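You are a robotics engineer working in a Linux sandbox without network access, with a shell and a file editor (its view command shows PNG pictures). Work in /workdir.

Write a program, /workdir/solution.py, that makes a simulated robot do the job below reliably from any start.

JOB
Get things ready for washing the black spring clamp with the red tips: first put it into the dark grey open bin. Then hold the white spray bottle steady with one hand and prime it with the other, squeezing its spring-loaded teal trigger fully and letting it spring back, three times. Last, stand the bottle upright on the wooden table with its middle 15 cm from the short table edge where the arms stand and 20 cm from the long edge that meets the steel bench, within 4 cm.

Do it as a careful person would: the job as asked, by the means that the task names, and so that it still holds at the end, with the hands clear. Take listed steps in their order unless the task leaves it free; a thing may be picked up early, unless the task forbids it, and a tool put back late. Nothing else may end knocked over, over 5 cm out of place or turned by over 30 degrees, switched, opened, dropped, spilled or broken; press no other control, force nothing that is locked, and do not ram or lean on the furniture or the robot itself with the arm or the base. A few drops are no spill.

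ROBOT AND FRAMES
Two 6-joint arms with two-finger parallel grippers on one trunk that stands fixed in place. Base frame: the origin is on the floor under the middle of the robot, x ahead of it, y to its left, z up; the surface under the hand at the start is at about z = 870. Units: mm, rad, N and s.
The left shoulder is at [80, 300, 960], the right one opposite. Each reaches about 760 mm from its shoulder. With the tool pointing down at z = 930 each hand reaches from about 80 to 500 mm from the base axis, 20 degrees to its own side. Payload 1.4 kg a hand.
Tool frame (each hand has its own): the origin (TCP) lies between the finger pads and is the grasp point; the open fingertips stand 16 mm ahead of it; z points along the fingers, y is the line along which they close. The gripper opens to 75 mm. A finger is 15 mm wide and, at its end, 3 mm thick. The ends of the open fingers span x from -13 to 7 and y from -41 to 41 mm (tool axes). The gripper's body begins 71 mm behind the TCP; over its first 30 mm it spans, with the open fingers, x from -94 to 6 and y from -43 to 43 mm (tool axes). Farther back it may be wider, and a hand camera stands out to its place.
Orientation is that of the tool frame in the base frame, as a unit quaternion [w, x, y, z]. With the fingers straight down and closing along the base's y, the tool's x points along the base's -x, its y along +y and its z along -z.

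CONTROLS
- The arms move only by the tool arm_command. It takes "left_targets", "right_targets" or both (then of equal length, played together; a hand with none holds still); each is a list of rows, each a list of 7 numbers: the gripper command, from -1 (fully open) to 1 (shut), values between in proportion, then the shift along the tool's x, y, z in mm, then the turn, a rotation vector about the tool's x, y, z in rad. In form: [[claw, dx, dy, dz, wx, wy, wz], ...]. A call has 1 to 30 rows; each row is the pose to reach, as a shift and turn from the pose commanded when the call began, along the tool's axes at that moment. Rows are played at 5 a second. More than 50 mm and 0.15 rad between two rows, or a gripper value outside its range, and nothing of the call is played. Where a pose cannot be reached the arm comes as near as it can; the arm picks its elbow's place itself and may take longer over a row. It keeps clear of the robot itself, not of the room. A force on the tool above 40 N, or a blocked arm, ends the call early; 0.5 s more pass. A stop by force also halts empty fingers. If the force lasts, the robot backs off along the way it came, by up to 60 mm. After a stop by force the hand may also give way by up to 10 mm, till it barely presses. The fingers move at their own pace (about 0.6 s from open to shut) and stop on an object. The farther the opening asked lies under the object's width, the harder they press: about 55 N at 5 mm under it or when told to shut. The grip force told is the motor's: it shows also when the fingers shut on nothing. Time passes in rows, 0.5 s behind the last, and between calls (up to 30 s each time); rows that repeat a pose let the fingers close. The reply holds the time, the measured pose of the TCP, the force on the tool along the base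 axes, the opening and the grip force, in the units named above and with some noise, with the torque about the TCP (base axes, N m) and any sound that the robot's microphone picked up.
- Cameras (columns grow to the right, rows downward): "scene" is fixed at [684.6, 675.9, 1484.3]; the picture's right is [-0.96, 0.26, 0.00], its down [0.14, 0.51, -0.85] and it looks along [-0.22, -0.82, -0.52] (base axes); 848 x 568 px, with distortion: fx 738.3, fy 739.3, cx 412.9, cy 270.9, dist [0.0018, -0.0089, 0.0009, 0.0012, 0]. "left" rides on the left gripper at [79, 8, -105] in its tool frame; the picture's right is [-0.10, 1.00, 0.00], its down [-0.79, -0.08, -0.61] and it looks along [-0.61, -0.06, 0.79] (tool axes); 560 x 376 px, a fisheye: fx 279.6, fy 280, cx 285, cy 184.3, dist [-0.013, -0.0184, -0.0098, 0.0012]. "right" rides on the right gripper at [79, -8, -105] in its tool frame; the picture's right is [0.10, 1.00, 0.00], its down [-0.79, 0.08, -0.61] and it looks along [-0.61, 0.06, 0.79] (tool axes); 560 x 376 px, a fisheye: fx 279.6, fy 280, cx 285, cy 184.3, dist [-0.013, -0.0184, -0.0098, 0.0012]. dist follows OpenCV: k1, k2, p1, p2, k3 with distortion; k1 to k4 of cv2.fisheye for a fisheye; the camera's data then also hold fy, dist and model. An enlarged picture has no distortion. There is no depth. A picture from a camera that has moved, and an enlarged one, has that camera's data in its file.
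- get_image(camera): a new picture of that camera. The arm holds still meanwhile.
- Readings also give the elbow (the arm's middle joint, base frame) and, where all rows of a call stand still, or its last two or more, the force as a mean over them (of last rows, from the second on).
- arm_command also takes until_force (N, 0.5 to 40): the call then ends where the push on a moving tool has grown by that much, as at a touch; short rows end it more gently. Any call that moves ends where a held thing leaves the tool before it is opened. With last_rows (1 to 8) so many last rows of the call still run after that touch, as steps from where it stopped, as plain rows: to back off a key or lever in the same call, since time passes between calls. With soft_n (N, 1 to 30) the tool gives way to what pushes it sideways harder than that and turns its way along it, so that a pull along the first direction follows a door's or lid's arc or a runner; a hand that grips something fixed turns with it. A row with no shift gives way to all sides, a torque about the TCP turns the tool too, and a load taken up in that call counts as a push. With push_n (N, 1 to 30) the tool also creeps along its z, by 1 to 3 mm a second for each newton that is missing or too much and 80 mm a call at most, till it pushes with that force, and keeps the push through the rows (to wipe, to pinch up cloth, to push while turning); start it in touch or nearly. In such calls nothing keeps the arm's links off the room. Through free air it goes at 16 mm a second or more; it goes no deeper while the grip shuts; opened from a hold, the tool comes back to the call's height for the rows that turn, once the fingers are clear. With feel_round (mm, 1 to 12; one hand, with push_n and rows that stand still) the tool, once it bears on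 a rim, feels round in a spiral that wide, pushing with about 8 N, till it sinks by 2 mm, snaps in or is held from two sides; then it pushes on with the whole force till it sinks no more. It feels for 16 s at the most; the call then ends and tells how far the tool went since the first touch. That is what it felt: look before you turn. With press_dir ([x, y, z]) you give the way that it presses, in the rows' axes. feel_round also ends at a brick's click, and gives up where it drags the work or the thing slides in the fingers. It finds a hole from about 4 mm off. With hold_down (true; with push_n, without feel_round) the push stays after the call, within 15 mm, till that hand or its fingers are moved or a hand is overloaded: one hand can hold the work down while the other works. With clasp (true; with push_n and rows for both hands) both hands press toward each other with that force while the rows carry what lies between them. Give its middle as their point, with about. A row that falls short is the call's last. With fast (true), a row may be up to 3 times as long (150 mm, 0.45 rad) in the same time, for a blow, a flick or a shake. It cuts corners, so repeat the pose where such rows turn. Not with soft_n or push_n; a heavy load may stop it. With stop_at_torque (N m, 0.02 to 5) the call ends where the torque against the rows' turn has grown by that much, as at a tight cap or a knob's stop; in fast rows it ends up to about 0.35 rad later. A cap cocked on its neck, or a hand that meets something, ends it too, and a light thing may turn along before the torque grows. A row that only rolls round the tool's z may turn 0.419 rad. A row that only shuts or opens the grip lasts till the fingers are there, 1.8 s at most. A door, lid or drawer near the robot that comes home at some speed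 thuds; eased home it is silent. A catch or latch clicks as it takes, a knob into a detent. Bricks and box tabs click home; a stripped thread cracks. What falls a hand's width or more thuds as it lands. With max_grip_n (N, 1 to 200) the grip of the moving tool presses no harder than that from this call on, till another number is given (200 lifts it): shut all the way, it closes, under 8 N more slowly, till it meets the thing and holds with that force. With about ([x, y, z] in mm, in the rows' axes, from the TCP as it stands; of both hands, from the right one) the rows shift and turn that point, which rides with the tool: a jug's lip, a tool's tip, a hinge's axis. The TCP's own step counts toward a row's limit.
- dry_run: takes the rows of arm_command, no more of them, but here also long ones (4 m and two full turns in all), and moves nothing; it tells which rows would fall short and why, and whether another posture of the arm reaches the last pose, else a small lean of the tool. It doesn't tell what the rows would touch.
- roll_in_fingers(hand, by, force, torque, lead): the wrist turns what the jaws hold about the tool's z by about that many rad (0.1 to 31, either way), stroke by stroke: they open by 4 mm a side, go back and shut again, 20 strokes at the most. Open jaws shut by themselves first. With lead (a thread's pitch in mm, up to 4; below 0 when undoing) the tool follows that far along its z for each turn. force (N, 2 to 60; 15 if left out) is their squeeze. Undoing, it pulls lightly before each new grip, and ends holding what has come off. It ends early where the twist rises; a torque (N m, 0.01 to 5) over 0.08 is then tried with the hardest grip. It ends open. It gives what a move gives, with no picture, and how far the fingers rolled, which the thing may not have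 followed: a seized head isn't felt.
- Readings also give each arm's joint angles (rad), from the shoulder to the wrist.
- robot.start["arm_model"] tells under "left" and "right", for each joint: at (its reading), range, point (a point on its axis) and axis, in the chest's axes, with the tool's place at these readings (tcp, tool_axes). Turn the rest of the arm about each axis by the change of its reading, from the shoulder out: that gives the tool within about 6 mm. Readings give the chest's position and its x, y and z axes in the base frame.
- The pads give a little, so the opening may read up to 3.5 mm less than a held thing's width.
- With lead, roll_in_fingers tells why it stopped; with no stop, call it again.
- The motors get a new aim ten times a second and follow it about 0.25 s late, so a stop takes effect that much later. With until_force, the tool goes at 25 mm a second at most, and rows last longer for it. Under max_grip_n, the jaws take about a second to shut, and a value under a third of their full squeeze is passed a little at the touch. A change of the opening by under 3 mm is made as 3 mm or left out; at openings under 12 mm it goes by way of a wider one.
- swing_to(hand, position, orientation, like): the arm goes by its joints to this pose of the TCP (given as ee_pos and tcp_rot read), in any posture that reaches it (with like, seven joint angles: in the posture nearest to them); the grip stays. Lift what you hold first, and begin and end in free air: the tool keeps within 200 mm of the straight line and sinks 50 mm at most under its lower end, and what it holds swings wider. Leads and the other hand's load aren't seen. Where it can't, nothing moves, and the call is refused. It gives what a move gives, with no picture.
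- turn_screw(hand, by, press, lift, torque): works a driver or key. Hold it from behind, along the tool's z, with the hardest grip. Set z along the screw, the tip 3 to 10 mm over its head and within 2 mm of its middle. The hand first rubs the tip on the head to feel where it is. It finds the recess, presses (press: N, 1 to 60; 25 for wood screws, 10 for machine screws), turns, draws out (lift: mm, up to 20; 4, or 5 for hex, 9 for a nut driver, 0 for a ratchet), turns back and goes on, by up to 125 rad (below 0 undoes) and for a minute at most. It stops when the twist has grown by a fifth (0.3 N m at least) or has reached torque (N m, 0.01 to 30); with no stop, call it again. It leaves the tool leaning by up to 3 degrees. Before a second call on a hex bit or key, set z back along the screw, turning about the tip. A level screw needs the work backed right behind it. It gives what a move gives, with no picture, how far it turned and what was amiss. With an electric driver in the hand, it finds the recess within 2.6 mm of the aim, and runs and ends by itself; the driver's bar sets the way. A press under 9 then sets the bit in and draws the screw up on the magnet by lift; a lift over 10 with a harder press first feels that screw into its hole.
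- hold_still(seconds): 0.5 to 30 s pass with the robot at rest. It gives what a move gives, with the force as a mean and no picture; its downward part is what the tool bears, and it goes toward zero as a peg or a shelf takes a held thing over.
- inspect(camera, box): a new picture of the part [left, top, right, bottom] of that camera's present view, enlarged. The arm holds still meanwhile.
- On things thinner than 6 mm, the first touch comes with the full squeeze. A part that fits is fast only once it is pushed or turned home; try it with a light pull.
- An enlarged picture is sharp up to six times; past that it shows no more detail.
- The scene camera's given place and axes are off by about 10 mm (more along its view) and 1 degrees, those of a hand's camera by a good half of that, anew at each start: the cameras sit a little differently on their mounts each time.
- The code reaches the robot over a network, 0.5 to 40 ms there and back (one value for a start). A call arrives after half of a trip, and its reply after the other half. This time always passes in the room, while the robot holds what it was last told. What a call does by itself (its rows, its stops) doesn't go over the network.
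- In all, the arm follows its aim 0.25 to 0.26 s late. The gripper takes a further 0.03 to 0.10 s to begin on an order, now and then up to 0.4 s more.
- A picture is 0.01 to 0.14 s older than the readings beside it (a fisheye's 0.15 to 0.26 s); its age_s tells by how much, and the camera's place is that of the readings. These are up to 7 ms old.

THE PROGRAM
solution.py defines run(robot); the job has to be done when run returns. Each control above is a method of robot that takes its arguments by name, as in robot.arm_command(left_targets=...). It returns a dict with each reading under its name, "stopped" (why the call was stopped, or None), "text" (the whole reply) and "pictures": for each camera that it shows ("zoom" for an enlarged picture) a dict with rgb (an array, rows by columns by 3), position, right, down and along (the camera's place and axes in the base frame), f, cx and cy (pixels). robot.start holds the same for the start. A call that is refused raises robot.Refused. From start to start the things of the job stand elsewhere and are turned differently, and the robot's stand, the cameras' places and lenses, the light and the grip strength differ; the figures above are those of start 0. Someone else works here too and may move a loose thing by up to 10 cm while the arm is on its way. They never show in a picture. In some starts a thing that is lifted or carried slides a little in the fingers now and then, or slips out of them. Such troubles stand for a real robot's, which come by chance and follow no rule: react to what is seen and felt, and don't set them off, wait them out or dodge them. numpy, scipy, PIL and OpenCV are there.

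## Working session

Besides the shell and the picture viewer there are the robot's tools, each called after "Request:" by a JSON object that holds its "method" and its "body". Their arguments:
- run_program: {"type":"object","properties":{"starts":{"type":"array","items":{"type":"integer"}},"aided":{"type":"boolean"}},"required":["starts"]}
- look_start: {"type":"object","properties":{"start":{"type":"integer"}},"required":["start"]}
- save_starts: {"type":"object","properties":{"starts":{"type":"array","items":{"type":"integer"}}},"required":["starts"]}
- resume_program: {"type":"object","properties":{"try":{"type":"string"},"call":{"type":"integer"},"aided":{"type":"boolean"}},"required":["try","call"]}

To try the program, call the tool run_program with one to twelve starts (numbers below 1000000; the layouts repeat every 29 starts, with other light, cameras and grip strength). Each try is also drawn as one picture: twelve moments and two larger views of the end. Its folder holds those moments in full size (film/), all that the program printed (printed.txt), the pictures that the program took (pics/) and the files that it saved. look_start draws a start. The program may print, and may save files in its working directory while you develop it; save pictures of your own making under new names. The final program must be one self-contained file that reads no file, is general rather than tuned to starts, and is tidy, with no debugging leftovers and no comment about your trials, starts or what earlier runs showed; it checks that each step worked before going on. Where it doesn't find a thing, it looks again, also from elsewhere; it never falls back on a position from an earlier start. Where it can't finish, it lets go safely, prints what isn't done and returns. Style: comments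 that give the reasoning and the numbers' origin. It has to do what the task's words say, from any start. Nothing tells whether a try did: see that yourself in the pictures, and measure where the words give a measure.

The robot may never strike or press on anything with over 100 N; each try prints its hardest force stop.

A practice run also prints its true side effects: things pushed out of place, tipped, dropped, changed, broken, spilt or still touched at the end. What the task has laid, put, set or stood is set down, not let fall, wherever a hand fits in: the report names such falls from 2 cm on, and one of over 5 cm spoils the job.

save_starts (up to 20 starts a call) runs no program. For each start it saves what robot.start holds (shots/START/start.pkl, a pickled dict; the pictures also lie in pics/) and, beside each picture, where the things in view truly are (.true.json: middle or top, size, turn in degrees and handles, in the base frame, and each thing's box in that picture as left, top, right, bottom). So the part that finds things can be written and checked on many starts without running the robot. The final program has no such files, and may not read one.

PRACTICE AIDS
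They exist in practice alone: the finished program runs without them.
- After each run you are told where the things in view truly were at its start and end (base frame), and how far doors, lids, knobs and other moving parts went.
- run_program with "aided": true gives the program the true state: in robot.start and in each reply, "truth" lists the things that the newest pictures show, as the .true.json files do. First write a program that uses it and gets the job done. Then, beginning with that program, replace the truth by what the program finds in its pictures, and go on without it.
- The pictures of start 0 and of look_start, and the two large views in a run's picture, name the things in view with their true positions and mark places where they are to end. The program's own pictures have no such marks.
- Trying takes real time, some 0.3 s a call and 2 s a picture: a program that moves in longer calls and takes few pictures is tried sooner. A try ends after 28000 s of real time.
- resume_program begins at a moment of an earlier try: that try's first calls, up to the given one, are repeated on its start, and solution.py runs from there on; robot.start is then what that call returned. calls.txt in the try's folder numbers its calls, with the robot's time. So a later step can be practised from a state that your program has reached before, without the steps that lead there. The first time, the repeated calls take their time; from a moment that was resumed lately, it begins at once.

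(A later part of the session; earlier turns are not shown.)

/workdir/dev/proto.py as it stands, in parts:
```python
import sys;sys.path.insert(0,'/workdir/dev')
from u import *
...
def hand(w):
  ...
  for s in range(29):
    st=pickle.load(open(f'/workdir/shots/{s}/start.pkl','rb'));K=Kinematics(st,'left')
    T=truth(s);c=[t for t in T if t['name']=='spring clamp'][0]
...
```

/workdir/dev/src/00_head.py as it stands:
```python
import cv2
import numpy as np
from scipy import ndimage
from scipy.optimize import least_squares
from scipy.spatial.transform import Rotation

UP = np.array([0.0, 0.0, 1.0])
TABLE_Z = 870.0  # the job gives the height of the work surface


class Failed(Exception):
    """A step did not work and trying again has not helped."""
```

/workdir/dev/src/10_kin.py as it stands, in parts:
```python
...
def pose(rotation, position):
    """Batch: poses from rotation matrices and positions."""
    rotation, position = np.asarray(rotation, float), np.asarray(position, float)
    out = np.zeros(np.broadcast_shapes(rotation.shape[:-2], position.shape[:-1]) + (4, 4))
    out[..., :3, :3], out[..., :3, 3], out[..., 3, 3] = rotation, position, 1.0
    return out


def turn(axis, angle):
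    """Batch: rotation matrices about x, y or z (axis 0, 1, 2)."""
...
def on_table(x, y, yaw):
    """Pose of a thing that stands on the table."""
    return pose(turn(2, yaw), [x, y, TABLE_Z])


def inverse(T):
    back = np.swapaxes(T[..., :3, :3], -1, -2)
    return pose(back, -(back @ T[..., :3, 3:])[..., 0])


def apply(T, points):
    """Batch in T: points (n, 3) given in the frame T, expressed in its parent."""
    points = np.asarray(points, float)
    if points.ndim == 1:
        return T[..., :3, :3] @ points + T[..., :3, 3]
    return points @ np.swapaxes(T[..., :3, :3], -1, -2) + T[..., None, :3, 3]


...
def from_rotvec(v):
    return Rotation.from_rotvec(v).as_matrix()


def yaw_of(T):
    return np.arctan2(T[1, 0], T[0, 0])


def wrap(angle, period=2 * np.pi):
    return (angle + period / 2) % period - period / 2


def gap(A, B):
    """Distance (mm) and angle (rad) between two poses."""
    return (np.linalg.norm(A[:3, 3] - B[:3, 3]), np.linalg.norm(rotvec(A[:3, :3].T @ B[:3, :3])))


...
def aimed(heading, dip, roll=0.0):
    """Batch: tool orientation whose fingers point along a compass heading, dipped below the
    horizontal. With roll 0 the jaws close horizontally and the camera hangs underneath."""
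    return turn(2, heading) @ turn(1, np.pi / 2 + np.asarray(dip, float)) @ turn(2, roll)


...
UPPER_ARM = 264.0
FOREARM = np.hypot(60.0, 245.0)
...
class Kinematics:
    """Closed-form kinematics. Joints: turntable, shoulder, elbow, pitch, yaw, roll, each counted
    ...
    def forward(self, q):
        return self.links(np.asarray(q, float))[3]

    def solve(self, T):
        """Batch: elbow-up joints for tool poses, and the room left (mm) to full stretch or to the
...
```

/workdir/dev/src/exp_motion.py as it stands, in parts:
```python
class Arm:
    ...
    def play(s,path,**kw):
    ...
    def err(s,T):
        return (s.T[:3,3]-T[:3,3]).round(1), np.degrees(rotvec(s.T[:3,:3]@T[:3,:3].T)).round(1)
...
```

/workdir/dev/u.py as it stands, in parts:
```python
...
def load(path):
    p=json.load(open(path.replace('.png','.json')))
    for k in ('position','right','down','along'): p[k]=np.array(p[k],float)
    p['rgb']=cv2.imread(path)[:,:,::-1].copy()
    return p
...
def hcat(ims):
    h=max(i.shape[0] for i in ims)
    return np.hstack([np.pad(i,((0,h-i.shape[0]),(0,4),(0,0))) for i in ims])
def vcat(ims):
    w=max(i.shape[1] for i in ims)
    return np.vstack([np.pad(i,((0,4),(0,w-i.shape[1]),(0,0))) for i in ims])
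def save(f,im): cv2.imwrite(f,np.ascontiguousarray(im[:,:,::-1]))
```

```bash
cd /workdir; cat > /tmp/e.py <<'E'
def run(robot):
    np.set_printoptions(precision=2,suppress=True,linewidth=200)
    f=open('log.txt','w');rng=np.random.default_rng(0)
    for side,s in(('left',1),('right',-1)):
        L=Arm(robot,side);K=L.kin;cmd=[K.solve(L.T)[0]]
        def go(q,name,n=8,hold=0):
            L.T=K.forward(cmd[0])
            r=L.play(list(K.forward(cmd[0]+np.r_[np.linspace(0,1,n+1)[1:],[1]*hold][:,None]*(q-cmd[0]))))
            print(name,np.degrees(q-cmd[0]).round(1),'err',np.degrees(K.solve(L.T)[0]-q),L.err(K.forward(q))[0],L.force,file=f)
            cmd[0]=q
        go(K.solve(pose(L.T[:3,:3],[380,300*s,1000]))[0],'up')
        q=K.solve(pose(aimed(0,.45),[660,320*s,1060]))[0]
        go(q,'far',20)
        for d in(3,3,-1,-1,-1,-1,-3,1,1,1,1):
            q=q+np.radians(d)*np.array([1,-1,1,1,1,1]);go(q,'step',4)
        go(q,'hold',1,4)
        for d in(-6,6):
            q=q+np.radians(d)*np.array([1,-1,1,1,1,1]);go(q,'slow',25)
E
cat dev/src/00_head.py dev/src/10_kin.py dev/src/exp_motion.py /tmp/e.py > solution.py
```

```text
(no output)
```

Request:
{"method": "run_program", "body": {"starts": [4,7]}}

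```text
start 4: the program ran to its end; ended at 67 s after 32 calls; force stops 0; side effects: none; picture: runs/007_start4/film.png
truly, at the start (base frame, mm): spring clamp middle [741.0, 270.0, 879.0], turned 80.0 degrees; parts bin middle [674.0, 130.0, 910.0], turned 3.0 degrees; spray bottle middle [668.0, -70.0, 1005.0], turned 0.0 degrees; spray bottle trigger middle [631.0, -70.0, 1095.0], turned to -0.0 degrees (shut 0.0, open 20.0); work table middle [2000.0, 190.0, 435.0], turned 0.0 degrees; hold-down block middle [610.0, 275.0, 900.0], turned 10.0 degrees; routing jig middle [570.0, 605.0, 895.0], turned -2.0 degrees; hold-down block middle [800.0, 360.0, 900.0], turned 170.0 degrees; hex key middle [819.0, -286.0, 872.0], turned 0.0 degrees; wood screw middle [825.0, -310.0, 873.0], turned 4.0 degrees; hex nut middle [820.0, -220.0, 874.0], turned 20.0 degrees; wood screw middle [812.0, -185.0, 873.0], turned 30.0 degrees; hex nut middle [817.0, -150.0, 874.0], turned 0.0 degrees; parts tub middle [845.0, 250.0, 895.0], turned 3.0 degrees
truly, at the end (base frame, mm): spring clamp middle [741.0, 270.0, 879.0], turned 80.0 degrees; parts bin middle [674.0, 130.0, 910.0], turned 3.0 degrees; spray bottle middle [668.0, -70.0, 1005.0], turned 0.0 degrees; spray bottle trigger middle [631.0, -70.0, 1095.0], turned to -0.0 degrees (shut 0.0, open 20.0); work table middle [2000.0, 190.0, 435.0], turned 0.0 degrees; hold-down block middle [610.0, 275.0, 900.0], turned 10.0 degrees; hold-down block middle [800.0, 360.0, 900.0], turned 170.0 degrees; hex key middle [819.0, -286.0, 872.0], turned 0.0 degrees; wood screw middle [825.0, -310.0, 873.0], turned 4.0 degrees; hex nut middle [820.0, -220.0, 874.0], turned 20.0 degrees; parts tub middle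 [845.0, 250.0, 895.0], turned 3.0 degrees; wood screw middle [812.0, -185.0, 873.0], turned 30.0 degrees; hex nut middle [817.0, -150.0, 874.0], turned 0.0 degrees; routing jig middle [570.0, 605.0, 895.0], turned -2.0 degrees; serving board middle [960.0, -53.0, 984.0], turned -1.0 degrees; serving board middle [958.0, -51.0, 966.0], turned -1.0 degrees
truly, parts that move: spray bottle trigger turns from 0 (shut) to 20 (open) degrees: -0 at the start, -0 to -0 on the way, -0 at the end

start 7: the program ran to its end; ended at 68 s after 32 calls; force stops 0; side effects: none; picture: runs/007_start7/film.png
truly, at the start (base frame, mm): spring clamp middle [747.0, 220.0, 879.0], turned 80.0 degrees; parts bin middle [699.0, 10.0, 910.0], turned -2.0 degrees; spray bottle middle [668.0, -120.0, 1005.0], turned 0.0 degrees; spray bottle trigger middle [631.0, -120.0, 1095.0], turned to -0.0 degrees (shut 0.0, open 20.0); work table middle [2000.0, 140.0, 435.0], turned 0.0 degrees; hold-down block middle [616.0, 225.0, 900.0], turned 10.0 degrees; routing jig middle [570.0, 555.0, 895.0], turned -2.0 degrees; hold-down block middle [806.0, 310.0, 900.0], turned 170.0 degrees; wood screw middle [812.0, -235.0, 873.0], turned 30.0 degrees; hex nut middle [820.0, -270.0, 874.0], turned 20.0 degrees; hex nut middle [817.0, -200.0, 874.0], turned 0.0 degrees
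truly, at the end (base frame, mm): parts bin middle [699.0, 10.0, 910.0], turned -2.0 degrees; spray bottle middle [668.0, -120.0, 1005.0], turned 0.0 degrees; spray bottle trigger middle [631.0, -120.0, 1095.0], turned to -0.0 degrees (shut 0.0, open 20.0); work table middle [2000.0, 140.0, 435.0], turned 0.0 degrees; hold-down block middle [616.0, 225.0, 900.0], turned 10.0 degrees; hold-down block middle [806.0, 310.0, 900.0], turned 170.0 degrees; hex key middle [819.0, -336.0, 872.0], turned 0.0 degrees; hex nut middle [820.0, -270.0, 874.0], turned 20.0 degrees; wood screw middle [812.0, -235.0, 873.0], turned 30.0 degrees; wood screw middle [825.0, -360.0, 873.0], turned 4.0 degrees; hex nut middle [817.0, -200.0, 874.0], turned 0.0 degrees; routing jig middle [570.0, 555.0, 895.0], turned -2.0 degrees; parts tub middle [851.0, 200.0, 895.0], turned 3.0 degrees; serving board middle [960.0, -103.0, 984.0], turned -1.0 degrees; serving board middle [958.0, -101.0, 966.0], turned -1.0 degrees; serving board middle [958.0, -102.0, 949.0], turned -1.0 degrees
truly, parts that move: spray bottle trigger turns from 0 (shut) to 20 (open) degrees: -0 at the start, -0 to -0 on the way, -0 at the end; work table left upper drawer slides from 0 (shut) to 320 (open) mm: 0 at the start, 0 to 0 on the way, 0 at the end
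```

```bash
cd /workdir; cut -c1-150 runs/007_start4/log.txt; head -16 runs/007_start7/log.txt | cut -c1-150
```

```text
up [  0.   -6.3 -17.4  23.8   0.    0. ] err [-0.    0.48  0.53  0.02 -0.   -0.  ] [-1.7  0.  -4.4] [-1.2  0.3 -2.3]
far [  2.7   9.5  -5.3 -67.9   2.5   0.7] err [-0.14 -0.42 -0.09  0.71 -0.39 -0.03] [-2.3 -0.5  2.5] [-9.9 -1.3 -2.7]
step [ 3. -3.  3.  3.  3.  3.] err [-0.11  1.02 -0.47 -0.27 -0.41 -0.35] [ 3.6  0.1 -5.6] [ 7.1 -0.3  1.9]
step [ 3. -3.  3.  3.  3.  3.] err [-0.16  0.91 -0.68 -0.34 -0.1  -0.41] [ 4.3 -1.  -2.5] [ 4.4  0.2 -0.5]
step [-1.  1. -1. -1. -1. -1.] err [ 0.07  0.03 -0.03  0.26  0.14  0.07] [-0.6  0.3 -0.9] [-1.2  0.6  0. ]
step [-1.  1. -1. -1. -1. -1.] err [ 0.28 -0.5  -0.01  0.51  0.39  0.23] [-2.4  1.6  3.2] [-5.7 -0.6 -1. ]
step [-1.  1. -1. -1. -1. -1.] err [ 0.17 -0.51 -0.18  0.45  0.38  0.37] [-1.7  0.7  4.9] [-1.7  0.2  0.2]
step [-1.  1. -1. -1. -1. -1.] err [ 0.34 -0.37 -0.09  0.87  0.69  0.53] [-2.8  1.7  1.5] [-9.6 -0.3 -3.9]
step [-3.  3. -3. -3. -3. -3.] err [ 0.25 -0.59  0.29  0.51  0.25  0.3 ] [-3.   2.1  2. ] [-0.3  0.4  1.3]
step [ 1. -1.  1.  1.  1.  1.] err [-0.23  0.47 -0.11 -0.31 -0.21 -0.1 ] [ 1.9 -1.8 -2.8] [5.9 0.2 1.8]
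step [ 1. -1.  1.  1.  1.  1.] err [-0.13  0.89 -0.17 -0.   -0.4  -0.32] [ 1.9 -0.3 -7.6] [ 7.1 -0.1  1.2]
step [ 1. -1.  1.  1.  1.  1.] err [-0.17  0.71  0.07 -0.52 -0.33 -0.44] [ 2.5 -0.9 -5.9] [ 5.8 -1.2  2.5]
step [ 1. -1.  1.  1.  1.  1.] err [-0.29  0.7   0.08  0.12 -0.44 -0.35] [ 0.8 -1.9 -7.9] [ 1.1  0.1 -1.8]
hold [0. 0. 0. 0. 0. 0.] err [-0.29  0.63  0.21 -0.04 -0.44 -0.36] [ 0.8 -1.9 -7.7] [ 1.9 -0.2  0. ]
slow [-6.  6. -6. -6. -6. -6.] err [ 0.28 -0.39 -0.07  0.82  0.43  0.4 ] [-2.5  2.1  1.7] [-6.6  0.4 -2.6]
slow [ 6. -6.  6.  6.  6.  6.] err [-0.21  0.56  0.06 -0.48 -0.17 -0.33] [ 2.2 -1.7 -4.4] [6.8 0.2 0.8]
up [ -0.2  -5.9 -18.1  24.    0.   -0.2] err [ 0.15  0.94 -0.27  0.24  0.12  0.26] [ 0.6  0.7 -3.8] [-0.6  0.3 -1.8]
far [ -2.3   8.9  -4.6 -68.5  -1.7  -0.6] err [ 0.1  -0.78  0.77  0.05 -0.    0.1 ] [-3.2  1.3  1.6] [3.  0.8 1.8]
step [ 3. -3.  3.  3.  3.  3.] err [-0.18  0.37  0.27 -0.87 -0.12 -0.5 ] [ 2.3 -1.8 -2.8] [10.9 -0.3  2.3]
step [ 3. -3.  3.  3.  3.  3.] err [-0.15  0.81 -0.5  -0.19 -0.33 -0.45] [ 3.2 -0.7 -3.3] [ 2.5 -0.9 -1.1]
step [-1.  1. -1. -1. -1. -1.] err [ 0.25 -0.1   0.34  0.56  0.39  0.37] [-2.7  1.5 -3.4] [-4.5  0.1 -2.6]
step [-1.  1. -1. -1. -1. -1.] err [ 0.26 -0.68  0.19  0.46  0.38  0.14] [-2.9  1.6  3.6] [0.4 0.1 1.2]
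step [-1.  1. -1. -1. -1. -1.] err [ 0.61 -0.75  0.45  0.44  0.61  0.65] [-3.6  4.8  2.5] [-4.   0.3 -1. ]
step [-1.  1. -1. -1. -1. -1.] err [ 0.34 -0.66  0.51 -0.07  0.57  0.21] [-2.2  2.   2.8] [0.5 0.9 2.1]
step [-3.  3. -3. -3. -3. -3.] err [ 0.25 -0.96  1.28 -0.03  0.57  0.27] [-4.4  1.4 -0.2] [-10.4   1.8  -4.1]
step [ 1. -1.  1.  1.  1.  1.] err [-0.3  -0.   -0.11 -0.34 -0.31 -0.37] [ 1.  -2.6  2.1] [ 3.3 -0.9  0.4]
step [ 1. -1.  1.  1.  1.  1.] err [-0.24  0.63  0.31 -0.4  -0.19 -0.1 ] [ 1.3 -2.  -7.3] [ 5.7 -1.   0.9]
step [ 1. -1.  1.  1.  1.  1.] err [-0.31  0.99 -0.22 -0.42 -0.41 -0.53] [ 3.2 -2.5 -6.7] [ 5.3 -0.2  1.2]
step [ 1. -1.  1.  1.  1.  1.] err [-0.2   0.63  0.08 -0.95 -0.18 -0.35] [ 3.4 -1.7 -3.7] [ 9.9 -0.1  1. ]
hold [0. 0. 0. 0. 0. 0.] err [-0.12  0.58  0.18 -1.   -0.11 -0.31] [ 3.2 -1.1 -3.8] [5.  0.2 1.3]
slow [-6.  6. -6. -6. -6. -6.] err [ 0.31 -0.63  0.16  0.17  0.58  0.22] [-1.7  2.   4.7] [3.2 0.7 2.4]
slow [ 6. -6.  6.  6.  6.  6.] err [-0.33  1.09 -0.47 -0.1  -0.52 -0.55] [ 3.2 -2.2 -6.8] [ 4.2 -0.2  0.3]
up [ -0.1  -5.8 -18.1  23.8   0.   -0.1] err [ 0.22  0.75  0.1  -0.16 -0.    0.1 ] [ 0.8  1.3 -4.4] [ 4.5 -0.7 -0.2]
far [  2.6   8.9  -4.7 -68.5   2.6   0.9] err [-0.03 -0.71 -0.24  1.06  0.13  0.03] [-3.4 -0.8  5.4] [-8.8 -1.  -2.3]
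step [ 3. -3.  3.  3.  3.  3.] err [-0.09  1.05 -0.62 -0.18 -0.14 -0.37] [ 3.8 -0.5 -4.9] [6.1 0.  2.2]
step [ 3. -3.  3.  3.  3.  3.] err [-0.15  1.07 -0.77 -0.21 -0.21 -0.32] [ 4.4 -0.5 -3.7] [ 5.8 -0.2  1.7]
step [-1.  1. -1. -1. -1. -1.] err [0.28 0.11 0.18 0.22 0.09 0.32] [-1.1  2.6 -3.1] [ 0.2  1.3 -1. ]
step [-1.  1. -1. -1. -1. -1.] err [ 0.36 -0.01 -0.76  1.2   0.38  0.47] [-1.7  2.7  2.1] [-5.2  0.1 -2.6]
step [-1.  1. -1. -1. -1. -1.] err [ 0.42 -0.61  0.2   0.69  0.49  0.18] [-3.6  2.6  2.2] [1.9 0.9 1.2]
step [-1.  1. -1. -1. -1. -1.] err [ 0.18 -0.88  0.47  0.42 -0.06  0.27] [-3.8  2.   3.6] [-4.6 -0.7 -1.9]
step [-3.  3. -3. -3. -3. -3.] err [ 0.17 -0.5   0.13  0.16  0.02  0.22] [-1.6  1.9  3.5] [4.7 0.3 2.4]
step [ 1. -1.  1.  1.  1.  1.] err [-0.27  0.43 -0.48  0.16 -0.21 -0.27] [ 1.5 -2.4 -1.1] [-0.6 -0.6  0.5]
step [ 1. -1.  1.  1.  1.  1.] err [-0.18  0.95 -0.4  -0.24 -0.21 -0.22] [ 3.2 -1.2 -5.6] [ 6.8 -0.7  1.1]
step [ 1. -1.  1.  1.  1.  1.] err [-0.2   0.98 -0.29 -0.32 -0.14 -0.31] [ 3.3 -1.6 -6.4] [2.7 0.1 0.2]
step [ 1. -1.  1.  1.  1.  1.] err [-0.22  0.9  -0.37  0.13 -0.11 -0.35] [ 2.2 -2.  -6.4] [ 9.  -0.6  2.7]
hold [0. 0. 0. 0. 0. 0.] err [-0.22  0.9  -0.3   0.06 -0.17 -0.45] [ 2.2 -1.9 -6.7] [ 3.3 -0.8 -0.2]
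slow [-6.  6. -6. -6. -6. -6.] err [ 0.35 -0.51  0.11  0.61  0.2   0.2 ] [-2.6  3.3  2.3] [-4.7  0.9 -0.4]
slow [ 6. -6.  6.  6.  6.  6.] err [-0.06  0.85 -0.29 -0.43 -0.16 -0.46] [ 3.3 -0.2 -4.8] [7.6 0.4 1.9]
```

```bash
cd /workdir
sed -i 's/from scipy import ndimage/from scipy.spatial import ConvexHull/; /least_squares/d' dev/src/00_head.py
cat > dev/src/20_shapes.py <<'E'

# ---------------------------------------------------------------- shapes

class Shape:
    """A union of convex parts, each given as (colour, corner points)."""

    def __init__(self, parts):
        self.colours = np.array([colour for colour, _ in parts])
        self.corners = [np.asarray(points, float) for _, points in parts]
        planes, edges, owners = [], [], []
        for index, points in enumerate(self.corners):
            hull = ConvexHull(points)
            faces = hull.equations
            planes.append(np.unique(faces.round(5), axis=0))
            for i, (triangle, neighbours) in enumerate(zip(hull.simplices, hull.neighbors)):
                for k, j in enumerate(neighbours):
                    if i < j and faces[i, :3] @ faces[j, :3] < 0.99999:
                        edges.append(np.r_[points[np.delete(triangle, k)].ravel(), faces[i], faces[j]])
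                        owners.append(index)
        self.first = np.cumsum([0] + [len(p) for p in planes[:-1]])
        self.planes, self.edges, self.owners = np.vstack(planes), np.array(edges), np.array(owners)
        points = np.vstack(self.corners)
        self.middle = (points.min(0) + points.max(0)) / 2
        self.radius = np.linalg.norm(points - self.middle, axis=1).max()

    def outline(self, T, eye, spacing):
        """Points on each part's silhouette as seen from eye, their outward normals and colours."""
        e = apply(inverse(T), eye)
        rim = (self.edges[:, 6:10] @ np.r_[e, 1] > 0) != (self.edges[:, 10:] @ np.r_[e, 1] > 0)
        edges = self.edges[rim]
        a, b = edges[:, :3], edges[:, 3:6]
        normals = np.cross(b - a, (a - e) / np.linalg.norm(a - e, axis=1, keepdims=True))
        lengths = np.linalg.norm(normals, axis=1) + 1e-9
        normals *= (np.sign(np.sum(normals * (edges[:, 6:9] + edges[:, 10:13]), 1)) / lengths)[:, None]
        ends = np.cumsum(lengths)
        at = np.arange(spacing / 2, lengths.sum(), spacing)
        i = np.searchsorted(ends, at)
        points = b[i] - (b - a)[i] * ((ends[i] - at) / lengths[i])[:, None]
        return apply(T, points), normals[i] @ T[:3, :3].T, self.colours[self.owners[rim][i]]

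    def cast(self, T, eye, points):
        """First hit of the rays from eye through points: range (1 at the point, inf for a miss), colour."""
        back = inverse(T)
        e = apply(back, eye)
        slope = (apply(back, points) - e) @ self.planes[:, :3].T
        slope[slope == 0] = 1e-12
        t = -(self.planes @ np.r_[e, 1]) / slope
        enter = np.maximum.reduceat(np.where(slope < 0, t, -np.inf), self.first, axis=1)
        leave = np.minimum.reduceat(np.where(slope > 0, t, np.inf), self.first, axis=1)
        hits = np.where((enter < leave) & (enter > 0), enter, np.inf)
        return hits.min(1), self.colours[hits.argmin(1)]

    def distance(self, T, points, cap):
        """Lower bound of the signed distance from points (..., 3) to the shape, at most cap."""
        out = np.full(points.shape[:-1], float(cap))
        near = np.sum((points - apply(T, self.middle)) ** 2, -1) < (self.radius + cap) ** 2
        if near.any():
            heights = apply(inverse(T), points[near]) @ self.planes[:, :3].T + self.planes[:, 3]
            out[near] = np.minimum(np.maximum.reduceat(heights, self.first, axis=1).min(1), cap)
        return out


def box(xs, ys, zs):
    return np.array([(x, y, z) for x in xs for y in ys for z in zs], float)


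def plate(outline_xy, zs):
    return np.array([(x, y, z) for x, y in outline_xy for z in zs], float)


def slab(outline_xz, half_width):
    return np.array([(x, y, z) for x, z in outline_xz for y in (-half_width, half_width)], float)


def loft(rings, sides=16):
    """Rounded sections (z, half length, half width, superellipse exponent)."""
    angle = (np.arange(sides) + 0.5) * 2 * np.pi / sides
    c, s = np.cos(angle), np.sin(angle)
    return np.vstack([np.c_[a * np.sign(c) * abs(c) ** (2 / n), b * np.sign(s) * abs(s) ** (2 / n),
                            np.full(sides, z)] for z, a, b, n in rings])


def cylinder(radius, z0, z1):
    return loft([(z0, radius, radius, 2), (z1, radius, radius, 2)])


def open_box(colour, a, b, height, wall):
    walls = [box((s * a, s * (a - wall)), (-b, b), (0, height)) for s in (-1, 1)]
    walls += [box((-a, a), (s * b, s * (b - wall)), (0, height)) for s in (-1, 1)]
    return Shape([(colour, points) for points in walls + [box((-a, a), (-b, b), (0, wall))]])

E
cat > dev/src/25_models.py <<'E'

# The things' measures (mm) are taken from enlarged pictures. Each has its origin on the table.
BIN_HALF, BIN_HEIGHT, BIN_WALL = (75.0, 70.0), 80.0, 3.5
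BIN = open_box("dark", *BIN_HALF, BIN_HEIGHT, BIN_WALL)
TUB = open_box("red", 35.0, 45.0, 50.0, 2.5)
BLOCK = Shape([("dark", slab([(s * x, z) for s in (-1, 1) for x, z in ((45, 0), (36, 40), (12, 60))], 25.0))])

# The clamp's y runs from the handles through the pivot (origin) to the red tips.
CLAMP = Shape([(colour, plate([(s * x, y) for x, y in outline], zs)) for s in (-1, 1) for colour, outline, zs in (
    ("dark", ((33.5, -58), (25, -61), (0, -4), (0, 1), (12, 1)), (1, 17)),
    ("dark", ((12, 1), (0, 1), (2, 4), (12, 28), (20, 26)), (1, 17)),
    ("dark", ((20, 26), (12, 28), (5, 44), (5, 53), (13, 50)), (1, 17)),
    ("red", ((0.7, 45), (7, 45), (8, 58), (6.5, 61), (0.7, 61)), (0, 18)))])

# The bottle's z is the neck's axis and its x points the way it sprays.
COLLAR_RADIUS, TRIGGER_FRONT, HEAD_HALF_WIDTH = 16.3, 47.0, 12.0
BOTTLE = Shape([
    ("white", loft([(0, 48, 25, 3), (7, 53.5, 29, 3), (100, 53.5, 29, 3), (120, 47, 27, 2.8), (180, 14.5, 14.5, 2)], 20)),
    ("white", cylinder(13.8, 178, 207)),
    ("teal", cylinder(COLLAR_RADIUS + 0.2, 206.5, 225.5)),
    ("teal", cylinder(11, 225, 238)),
    ("white", slab([(-30, 237), (12, 238), (45, 249), (45, 266), (41, 270), (-22, 267), (-31, 260)], HEAD_HALF_WIDTH)),
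    ("white", slab([(-39.5, 230), (-34, 225.5), (-17, 237), (-22, 262), (-32, 259)], HEAD_HALF_WIDTH)),
    ("teal", box((45, 58.5), (-7.5, 7.5), (252, 267))),
    ("teal", slab([(32, 244), (41, 246), (TRIGGER_FRONT, 219), (39.5, 221)], 7)),
    ("teal", slab([(TRIGGER_FRONT, 219), (39.5, 221), (39, 200), (44.5, 200)], 7))])

# The corner of the table top that the goal is measured from: x away from the short edge, y away
# from the edge at the steel bench. Only those two edges belong to the real outline.
TABLE = Shape([("wood", box((0, 3000), (0, 3000), (-18, 0)))])

E
cat > dev/src/30_view.py <<'E'

# ---------------------------------------------------------------- pictures

def ramp(value, zero, one):
    return np.clip((value - zero) / (one - zero), 0, 1).astype(np.float32)


def camera_pose(picture):
    """The camera's pose as the robot tells it: x right, y down, z along the view."""
    axes = np.column_stack([picture["right"], picture["down"], picture["along"]])
    return pose(Rotation.from_matrix(axes).as_matrix(), picture["position"])


def lookup(image, pixels):
    """Bilinear samples of an image at pixels (n, m, 2); 0 outside."""
    pixels = np.clip(pixels, -9, 9999).astype(np.float32)
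    return cv2.remap(image, pixels[..., 0], pixels[..., 1], cv2.INTER_LINEAR)


class View:
    """A picture from a camera that rides on a body whose pose is being estimated."""

    def __init__(self, picture, carrier, mount):
        self.picture, self.carrier, self.mount = picture, carrier, mount
        self.rgb = cv2.GaussianBlur(picture["rgb"].astype(np.float32), (0, 0), 0.7)
        self.f = picture["f"]
        self.maps = self.colour_maps()

    @property
    def camera(self):
        return self.carrier.T @ self.mount

    @property
    def eye(self):
        return self.camera[:3, 3]

    def project(self, points, camera=None):
        """Pixels of base-frame points, and whether they lie within the picture."""
        camera = self.camera if camera is None else camera
        p = self.picture
        x, y, z = np.moveaxis((points - camera[:3, 3]) @ camera[:3, :3], -1, 0)
        if p.get("model") == "fisheye":
            r = np.hypot(x, y) + 1e-9
            angle = np.arctan2(r, z)
            valid = angle < 1.0  # the lens's image circle
            scale = angle * np.polyval([*p["dist"][::-1], 1], angle ** 2) / r
            x, y = x * scale, y * scale
        else:
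            valid = z > 1
            x, y = x / np.maximum(z, 1), y / np.maximum(z, 1)
            if p.get("dist") is not None:
                k1, k2, p1, p2, k3 = p["dist"]
                r2 = np.minimum(x * x + y * y, 1.5)
                scale = 1 + r2 * (k1 + r2 * (k2 + r2 * k3))
                x, y = (x * scale + 2 * p1 * x * y + p2 * (r2 + 2 * x * x),
                        y * scale + p1 * (r2 + 2 * y * y) + 2 * p2 * x * y)
        u, v = p["f"] * x + p["cx"], p.get("fy", p["f"]) * y + p["cy"]
        rows, columns = self.rgb.shape[:2]
        return np.stack([u, v], -1), valid & (u > 1) & (v > 1) & (u < columns - 2) & (v < rows - 2)

    def colour_maps(self):
        """How much each pixel looks like each colour, 0 to 1. Light and colour cast vary, so darkness
        and paleness are judged against the table top in the same picture."""
        r, g, b = np.moveaxis(self.rgb, -1, 0)
        warmth, redness = (r - b) / (r + b + 10), (r - g) / (r + g + 10)
        grid = box(np.arange(480, 900, 8), np.arange(-400, 500, 8), [TABLE_Z])
        pixels, seen = self.project(grid)
        rows, columns = pixels[seen, 1].astype(int), pixels[seen, 0].astype(int)
        woody = ((warmth > 0.1) & (redness > 0) & (redness < 0.24) & (r > 60))[rows, columns]
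        wood = np.array([180.0, 145.0, 105.0])
        if woody.sum() > 30:
            wood = np.median(self.rgb[rows[woody], columns[woody]], axis=0)
        bright = g / wood[1]
        tan = (r / wood[0] - 0.6 * b / wood[2]) / 0.4  # 1 on the table, 0.6 in its shadows, 0.2 on grey
        pale = (r / wood[0] - b / wood[2]) / (r / wood[0] + b / wood[2] + 0.05)  # 0 on the table
        red = ramp(redness, 0.25, 0.42)
        teal = ramp(-redness, 0.06, 0.22) * ramp(abs(g - b) / (g + b + 10), 0.25, 0.15)
        return {"red": red, "teal": teal,
                "dark": ramp(tan, 0.52, 0.26) * ramp(bright, 0.75, 0.55) * (1 - red) * (1 - teal),
                "white": ramp(pale, -0.07, -0.15) * ramp(bright, 0.5, 0.7) * (1 - teal),
                "wood": ramp(pale, -0.16, -0.09) * ramp(bright, 0.4, 0.6) * (1 - red)}

    def read(self, colours, pixels):
        """Each row of pixels (n, m, 2), looked up in the map of its own colour."""
        out = np.zeros(pixels.shape[:2], np.float32)
        for colour in set(colours):
            out[colours == colour] = lookup(self.maps[colour], pixels[colours == colour])
        return out

    def edges(self, points, normals, colours, reach):
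        """Look up to reach pixels either way along each normal for the place where the colour ends.
        Gives the offset (mm), the step's height (0: none found) and the size of a pixel (mm)."""
        pixel = np.linalg.norm(points - self.eye, axis=1) / self.f
        steps = np.arange(-reach - 3, reach + 4)
        pixels, seen = self.project(points[:, None] + (pixel[:, None] * steps)[..., None] * normals[:, None])
        profile = self.read(colours, pixels)
        n = 2 * reach + 1
        drop = sum(profile[:, k:k + n] - profile[:, 6 - k:6 - k + n] for k in range(3)) / 3
        drop *= seen[:, :n] & seen[:, 6:]
        best = np.argmax(drop * (1 - 0.4 * (steps[3:-3] / (reach + 1)) ** 2), axis=1)
        row = np.arange(len(points))
        # The colour maps' thresholds would bias the place: take the middle of the raw change instead.
        change = np.linalg.norm(np.diff(lookup(self.rgb, pixels), axis=1), axis=2) ** 2
        window = best[:, None] + np.arange(1, 5)
        weight = change[row[:, None], window] + 1e-6
        place = np.sum(weight * (steps[window] + 0.5), 1) / weight.sum(1)
        return place * pixel, np.where(drop[row, best] > 0.3, drop[row, best], 0), pixel

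E
cat > dev/src/35_world.py <<'E'

# ---------------------------------------------------------------- what stands where

def spread(mm, degrees):
    """Covariance of a pose from its sigmas along and about the base's x, y, z."""
    return np.diag(np.r_[np.broadcast_to(mm, 3), np.radians(np.broadcast_to(degrees, 3))] ** 2)


STANDING = spread((30, 30, 0.2), (0.1, 0.1, 15))


class Body:
    def __init__(self, T, shape=None):
        self.T, self.shape = T, shape


class World:
    """Poses of the things, the scene camera and the hands, with their joint covariance.

    No camera's pose is told well enough to work by (the hands' are several degrees off), but the things'
    shapes are known and they stand on a level table. So each picture is used to fit the camera and the
    things to each other: the models' outlines are pulled onto the colour edges, as in a Kalman filter."""

    def __init__(self):
        self.bodies, self.cov = {}, np.zeros((0, 0))
        self.screens = []  # (shape, pose) of the robot's links, which hide things

    def __getitem__(self, name):
        return self.bodies[name].T

    def __contains__(self, name):
        return name in self.bodies

    def slot(self, name):
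        return 6 * list(self.bodies).index(name) + np.arange(6)

    def forget(self, name):
        if name in self:
            keep = np.setdiff1d(np.arange(len(self.cov)), self.slot(name))
            self.cov = self.cov[np.ix_(keep, keep)]
            del self.bodies[name]

    def put(self, name, body, cov):
        self.forget(name)
        self.bodies[name] = body
        self.cov = np.pad(self.cov, (0, 6))
        self.cov[-6:, -6:] = cov

    def loosen(self, name, cov):
        self.cov[np.ix_(self.slot(name), self.slot(name))] += cov

    def things(self):
        return [name for name, body in self.bodies.items() if body.shape is not None]

    def snapshot(self):
        return {name: (body, body.T) for name, body in self.bodies.items()}, self.cov.copy()

    def restore(self, snapshot):
        self.bodies, self.cov = {name: body for name, (body, _) in snapshot[0].items()}, snapshot[1].copy()
        for body, T in snapshot[0].values():
            body.T = T

    def first_hit(self, eye, points, solids):
        """Range and colour of what the rays meet first. Any ray through the robot is unreadable."""
        depth, colour = np.full(len(points), np.inf), np.full(len(points), "", "U5")
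        rays = points - eye
        rays /= np.linalg.norm(rays, axis=1, keepdims=True)
        for shape, T in solids:
            near = np.flatnonzero(np.linalg.norm(np.cross(rays, apply(T, shape.middle) - eye), axis=1) < shape.radius)
            if len(near):
                d, c = shape.cast(T, eye, points[near])
                d[np.isfinite(d) & (c == "robot")] = 0
                closer = d < depth[near]
                depth[near[closer]], colour[near[closer]] = d[closer], c[closer]
        return depth, colour

    def solids(self, without=()):
        return [(self.bodies[n].shape, self[n]) for n in self.things() if n not in without and n != "table"] + self.screens

    def contour(self, view, name):
        """The part of a thing's outline that should show as a colour edge in this view."""
        body, eye = self.bodies[name], view.eye
        if name == "table":
            points, normals, colours = body.shape.outline(body.T, eye, 10.0)
            real = np.all(apply(inverse(body.T), points)[:, :2] < (380, 800), axis=1)
            points, normals, colours = points[real], normals[real], colours[real]
        else:
            pixel = np.linalg.norm(apply(body.T, body.shape.middle) - eye) / view.f
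            points, normals, colours = body.shape.outline(body.T, eye, np.clip(2 * pixel, 2.0, 5.0))
        seen = view.project(points)[1]
        points, normals, colours = points[seen], normals[seen], colours[seen]
        solids = self.solids()
        outside = self.first_hit(eye, points + 2.5 * normals, solids)[1]
        depth, inside = self.first_hit(eye, points - 0.5 * normals, solids)
        if name == "table":
            keep = (depth > 1) & (outside == "")
        else:
            own = body.shape.cast(body.T, eye, points - 0.5 * normals)[0]
            keep = (inside == colours) & (own <= depth) & (outside != colours) & (outside != "robot")
        return points[keep], normals[keep], colours[keep]

    def fit(self, view, names, reaches=(8, 6, 4, 3, 3)):
        """Update all poses from the named things' edges in one picture."""
        prior = np.linalg.inv(self.cov)
        moved = np.zeros(len(prior))
        carrier = self.slot(next(n for n, b in self.bodies.items() if b is view.carrier))
        information = prior
        for reach in reaches:
            rows = []
            for name in names:
                points, normals, colours = self.contour(view, name)
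                if len(points) < 6:
                    continue
                offset, height, pixel = view.edges(points, normals, colours, reach)
                J = np.zeros((len(points), len(prior)))
                for slot, T, sign in ((self.slot(name), self[name], 1), (carrier, view.carrier.T, -1)):
                    J[:, slot] = sign * np.c_[normals, np.cross(points - T[:3, 3], normals)]
                # Neighbouring samples share their errors: a thing counts as 30 samples at the most.
                sigma = np.hypot(0.6 * pixel, 3.0 if name == "table" else 0.5)
                weight = height / sigma ** 2 * min(0.5, 30 / len(points))
                rows.append(np.c_[offset, weight, np.maximum(sigma, 0.3 * reach * pixel), J])
            if not rows:
                break
            rows = np.vstack(rows)
            offset, weight, scale, J = rows[:, 0], rows[:, 1], rows[:, 2], rows[:, 3:]
            step = np.zeros(len(prior))
            for widen in (2, 1, 1):
                w = weight / (1 + ((offset - J @ step) / (widen * scale)) ** 2) ** 1.5
                information = prior + J.T @ (w[:, None] * J)
                step = np.linalg.solve(information, J.T @ (w * offset) - prior @ moved)
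            moved += step
            for body, change in zip(self.bodies.values(), step.reshape(-1, 6)):
                body.T = pose(from_rotvec(change[3:]) @ body.T[:3, :3], body.T[:3, 3] + change[:3])
        self.cov = np.linalg.inv(information)

    def support(self, view, name):
        """Share of a thing's visible outline that lies on a matching edge, and that outline's length in
        samples. The colours count alike, so that the small red or teal parts have their say."""
        points, normals, colours = self.contour(view, name)
        if len(points) < 6:
            return 0.0, len(points)
        offset, height, pixel = view.edges(points, normals, colours, 4)
        good = (height > 0) & (abs(offset) < np.maximum(1.5 * pixel, 6.0 if name == "table" else 2.0))
        groups = [colours == colour for colour in set(colours)]
        return np.average([good[g].mean() for g in groups], weights=[min(g.sum(), 15) for g in groups]), len(points)

    def search(self, view, shape, key, period, area):
        """Likely poses of a shape standing in area (x0, x1, y0, y1), best first: a grid over place and
        turn, scored by the right colour just inside the outline and not just outside it. key is a point
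        of the shape and its colour, to skip hopeless places; period is the turn that leaves it alike."""
        eye, found = view.eye, []
        rows, columns = view.rgb.shape[:2]
        # Where other things or the robot cover the picture, there is no evidence either way.
        covered = np.zeros((rows, columns), np.uint8)
        for other, T in self.solids():
            for corners in other.corners:
                pixels, seen = view.project(apply(T, corners))
                if seen.any() and np.all(abs(pixels) < 4000):
                    cv2.fillConvexPoly(covered, cv2.convexHull(pixels.astype(np.int32)), 1)
        free = 1 - cv2.dilate(covered, np.ones((3, 3), np.uint8)).astype(np.float32)
        pixel = np.linalg.norm(np.array([area[0], (area[2] + area[3]) / 2, TABLE_Z]) - eye) / view.f
        maps = {c: cv2.GaussianBlur((view.maps[c] - 0.5) * free, (0, 0), 1.5 / pixel) for c in set(shape.colours)}
        tile, step = 120.0, 6.0
        offsets = box(*[np.arange(step / 2 - tile / 2, tile / 2, step)] * 2, [0])
        for centre in box(np.arange(area[0] + tile / 2, area[1] + tile / 2, tile),
                          np.arange(area[2] + tile / 2, area[3] + tile / 2, tile), [TABLE_Z]):
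            for yaw in np.arange(0, period - 0.01, np.radians(9)):
                T = pose(turn(2, yaw), centre)
                pixels, seen = view.project(apply(T, key[0]) + offsets)
                likely = offsets[seen & (lookup(maps[key[1]], pixels[None])[0] > -0.2)]
                if not len(likely):
                    continue
                points, normals, colours = shape.outline(T, eye, shape.radius / 10)
                depth, outside = shape.cast(T, eye, points + 4 * normals)
                rim = np.isinf(depth) | (outside != colours)
                rim &= shape.cast(T, eye, points - 0.5 * normals)[1] == colours
                scores, weights = [], []
                for colour in set(colours[rim]):
                    X, N = points[rim & (colours == colour)], normals[rim & (colours == colour)]
                    inner, outer = (lookup(maps[colour], view.project(likely[:, None] + X + d * N)[0]) for d in (-3.5, 4))
                    # A wrong colour inside refutes a pose; the same colour outside may be a neighbour.
                    scores.append(np.mean(inner + np.minimum(inner, 0) - outer, 1))
                    weights.append(min(len(X), 12))
                if scores:
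                    score = np.average(scores, axis=0, weights=weights)
                    found.append((score.max(), pose(T[:3, :3], centre + likely[score.argmax()])))
        distinct = []
        for score, T in sorted(found, key=lambda pair: -pair[0]):
            if score > 0.15 and all(gap(T, U)[0] > 15 or abs(wrap(yaw_of(T) - yaw_of(U), period)) > 0.4 for U in distinct):
                distinct.append(T)
                if len(distinct) == 4:
                    break
        return distinct

    def adopt(self, view, name, shape, candidates, cov=STANDING):
        """Fit each candidate pose and keep the best, if its outline is really there."""
        self.forget(name)
        before, best, best_score = self.snapshot(), None, 0.0
        for T in candidates:
            self.put(name, Body(T, shape), cov)
            self.fit(view, [name], (8, 6, 6, 4, 3, 3))
            share, count = self.support(view, name)
            if share > 0.5 and count >= 20 and share * count ** 0.3 > best_score:
                best, best_score = self.snapshot(), share * count ** 0.3
            self.restore(before)
        if best:
            self.restore(best)
        return best is not None

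E
cat > dev/src/27_hand.py <<'E'

# ---------------------------------------------------------------- the robot's own shape
# Tool frame; from the job's figures and from pictures of the hand.
FULL_OPENING = 75.0
# Corners (x, z, thickness) of one finger: a wedge with a straight edge on the camera's side.
FINGER = np.array([(7, 16, 3), (-5, 16, 3), (7, 0, 6), (-22, 0, 4), (7, -20, 15), (-42, -20, 6),
                   (7, -43, 31), (-62, -33, 8), (-44, -43, 31), (-94, -44, 18),
                   (7, -58, 31), (-94, -58, 31)], float)
PALM = box((-94, 7), (-43, 43), (-80, -56))
MOTORS = cylinder(30, -195, -78) + [-44, 0, 0]


def finger_corners(width, side, rows=slice(None)):
    return np.array([(x, side * (width / 2 + t), z) for x, z, thick in FINGER[rows] for t in (0, thick)])


def hand_shape(width, margin, with_camera=True):
    """The hand as convex parts, grown by a margin (mm)."""
    parts = [finger_corners(width, side, rows) for side in (-1, 1) for rows in (slice(0, 6), slice(4, 9), slice(6, 12))]
    parts += [PALM, MOTORS, box((-94, -70), (-16, 16), (-108, -78))]
    if with_camera:
        parts += [box((-20, 80), (-10, 10), (-121, -109)), box((68, 104), (-20, 20), (-132, -97))]
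    grow = box(*[(-margin, margin)] * 3)
    return Shape([("robot", (points[:, None] + grow).reshape(-1, 3)) for points in parts])


# Upper arm, forearm and wrist link in the frames of Kinematics.links, with about 10 mm to spare.
LINKS = (Shape([("robot", box((-50, 50), (-50, 50), (-70, UPPER_ARM + 50)))]),
         Shape([("robot", box((-95, 50), (-55, 55), (-45, 110))), ("robot", box((-70, 42), (-45, 45), (110, FOREARM + 40)))]),
         Shape([("robot", box((-104, 42), (-45, 45), (-85, 45)))]))

E
cat > dev/lib.py <<'E'
import sys,glob,time;sys.path.insert(0,'/workdir/dev')
from u import *
for _f in sorted(glob.glob('/workdir/dev/src/[0-9]*.py')): exec(compile(open(_f).read(),_f,'exec'))
def start(s): return pickle.load(open(f'/workdir/shots/{s}/start.pkl','rb'))
def truth(s):
    T={}
    for k in (s%29,s%29+29):
      for c in ['left','right','scene']:
        try: L=json.load(open(f'/workdir/shots/{k}/pics/000_{c}.true.json'))['things']
        except FileNotFoundError: continue
        for x in L: T[(x['name'],tuple(x['centre']))]=x
    out={}
    for t in T.values():
        c=t['centre'];y=np.radians(t.get('yaw',0))
        if t['name']=='spring clamp': out['clamp']=on_table(c[0],c[1],y)
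        if t['name']=='parts bin': out['bin']=on_table(c[0],c[1],y)
        if t['name']=='parts tub' and c[0]<1000: out['tub']=on_table(c[0],c[1],y)
        if t['name']=='spray bottle': out['bottle']=on_table(c[0]+1.5,c[1],y+np.pi)
        if t['name']=='work table': out['table']=on_table(c[0]-1550,c[1]-540,0)
        if t['name']=='hold-down block' and c[0]<1000: out['block1' if t['yaw']<90 else 'block2']=on_table(c[0],c[1],y)
    return out
def overlay(W,view,scale=1,names=None):
    im=cv2.resize(view.picture['rgb'],None,fx=scale,fy=scale,interpolation=cv2.INTER_CUBIC).copy()
    for n in names or W.things():
        X,N,C=W.contour(view,n)
        if not len(X): continue
        o,h,px=view.edges(X,N,C,4);uv=view.project(X)[0]
        for p,g in zip(uv,(h>0)&(abs(o)<np.maximum(1.5*px,2))):
            cv2.circle(im,tuple(((p+.5)*scale*8-4).astype(int)),6,(0,255,0) if g else (255,0,255),-1,cv2.LINE_AA,3)
    return im
E
cat > /tmp/a.py <<'E'
exec(open('/workdir/dev/lib.py').read())
ims=[]
for s in (1,9,12,14):
    p=start(s)['pictures']['scene'];v=View(p,Body(camera_pose(p)),np.eye(4));m=v.maps
    im=m['dark'][...,None]*[60,60,255]+m['red'][...,None]*[255,0,0]+m['teal'][...,None]*[0,255,0]+m['white'][...,None]*[220,220,220]+m['wood'][...,None]*[120,90,0]
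    ims.append(np.clip(im,0,255).astype(np.uint8))
save('/tmp/m.png',cv2.resize(vcat([hcat(ims[:2]),hcat(ims[2:])]),None,fx=.8,fy=.8,interpolation=cv2.INTER_AREA))
E
python3 /tmp/a.py
```

```text
(no output)
```

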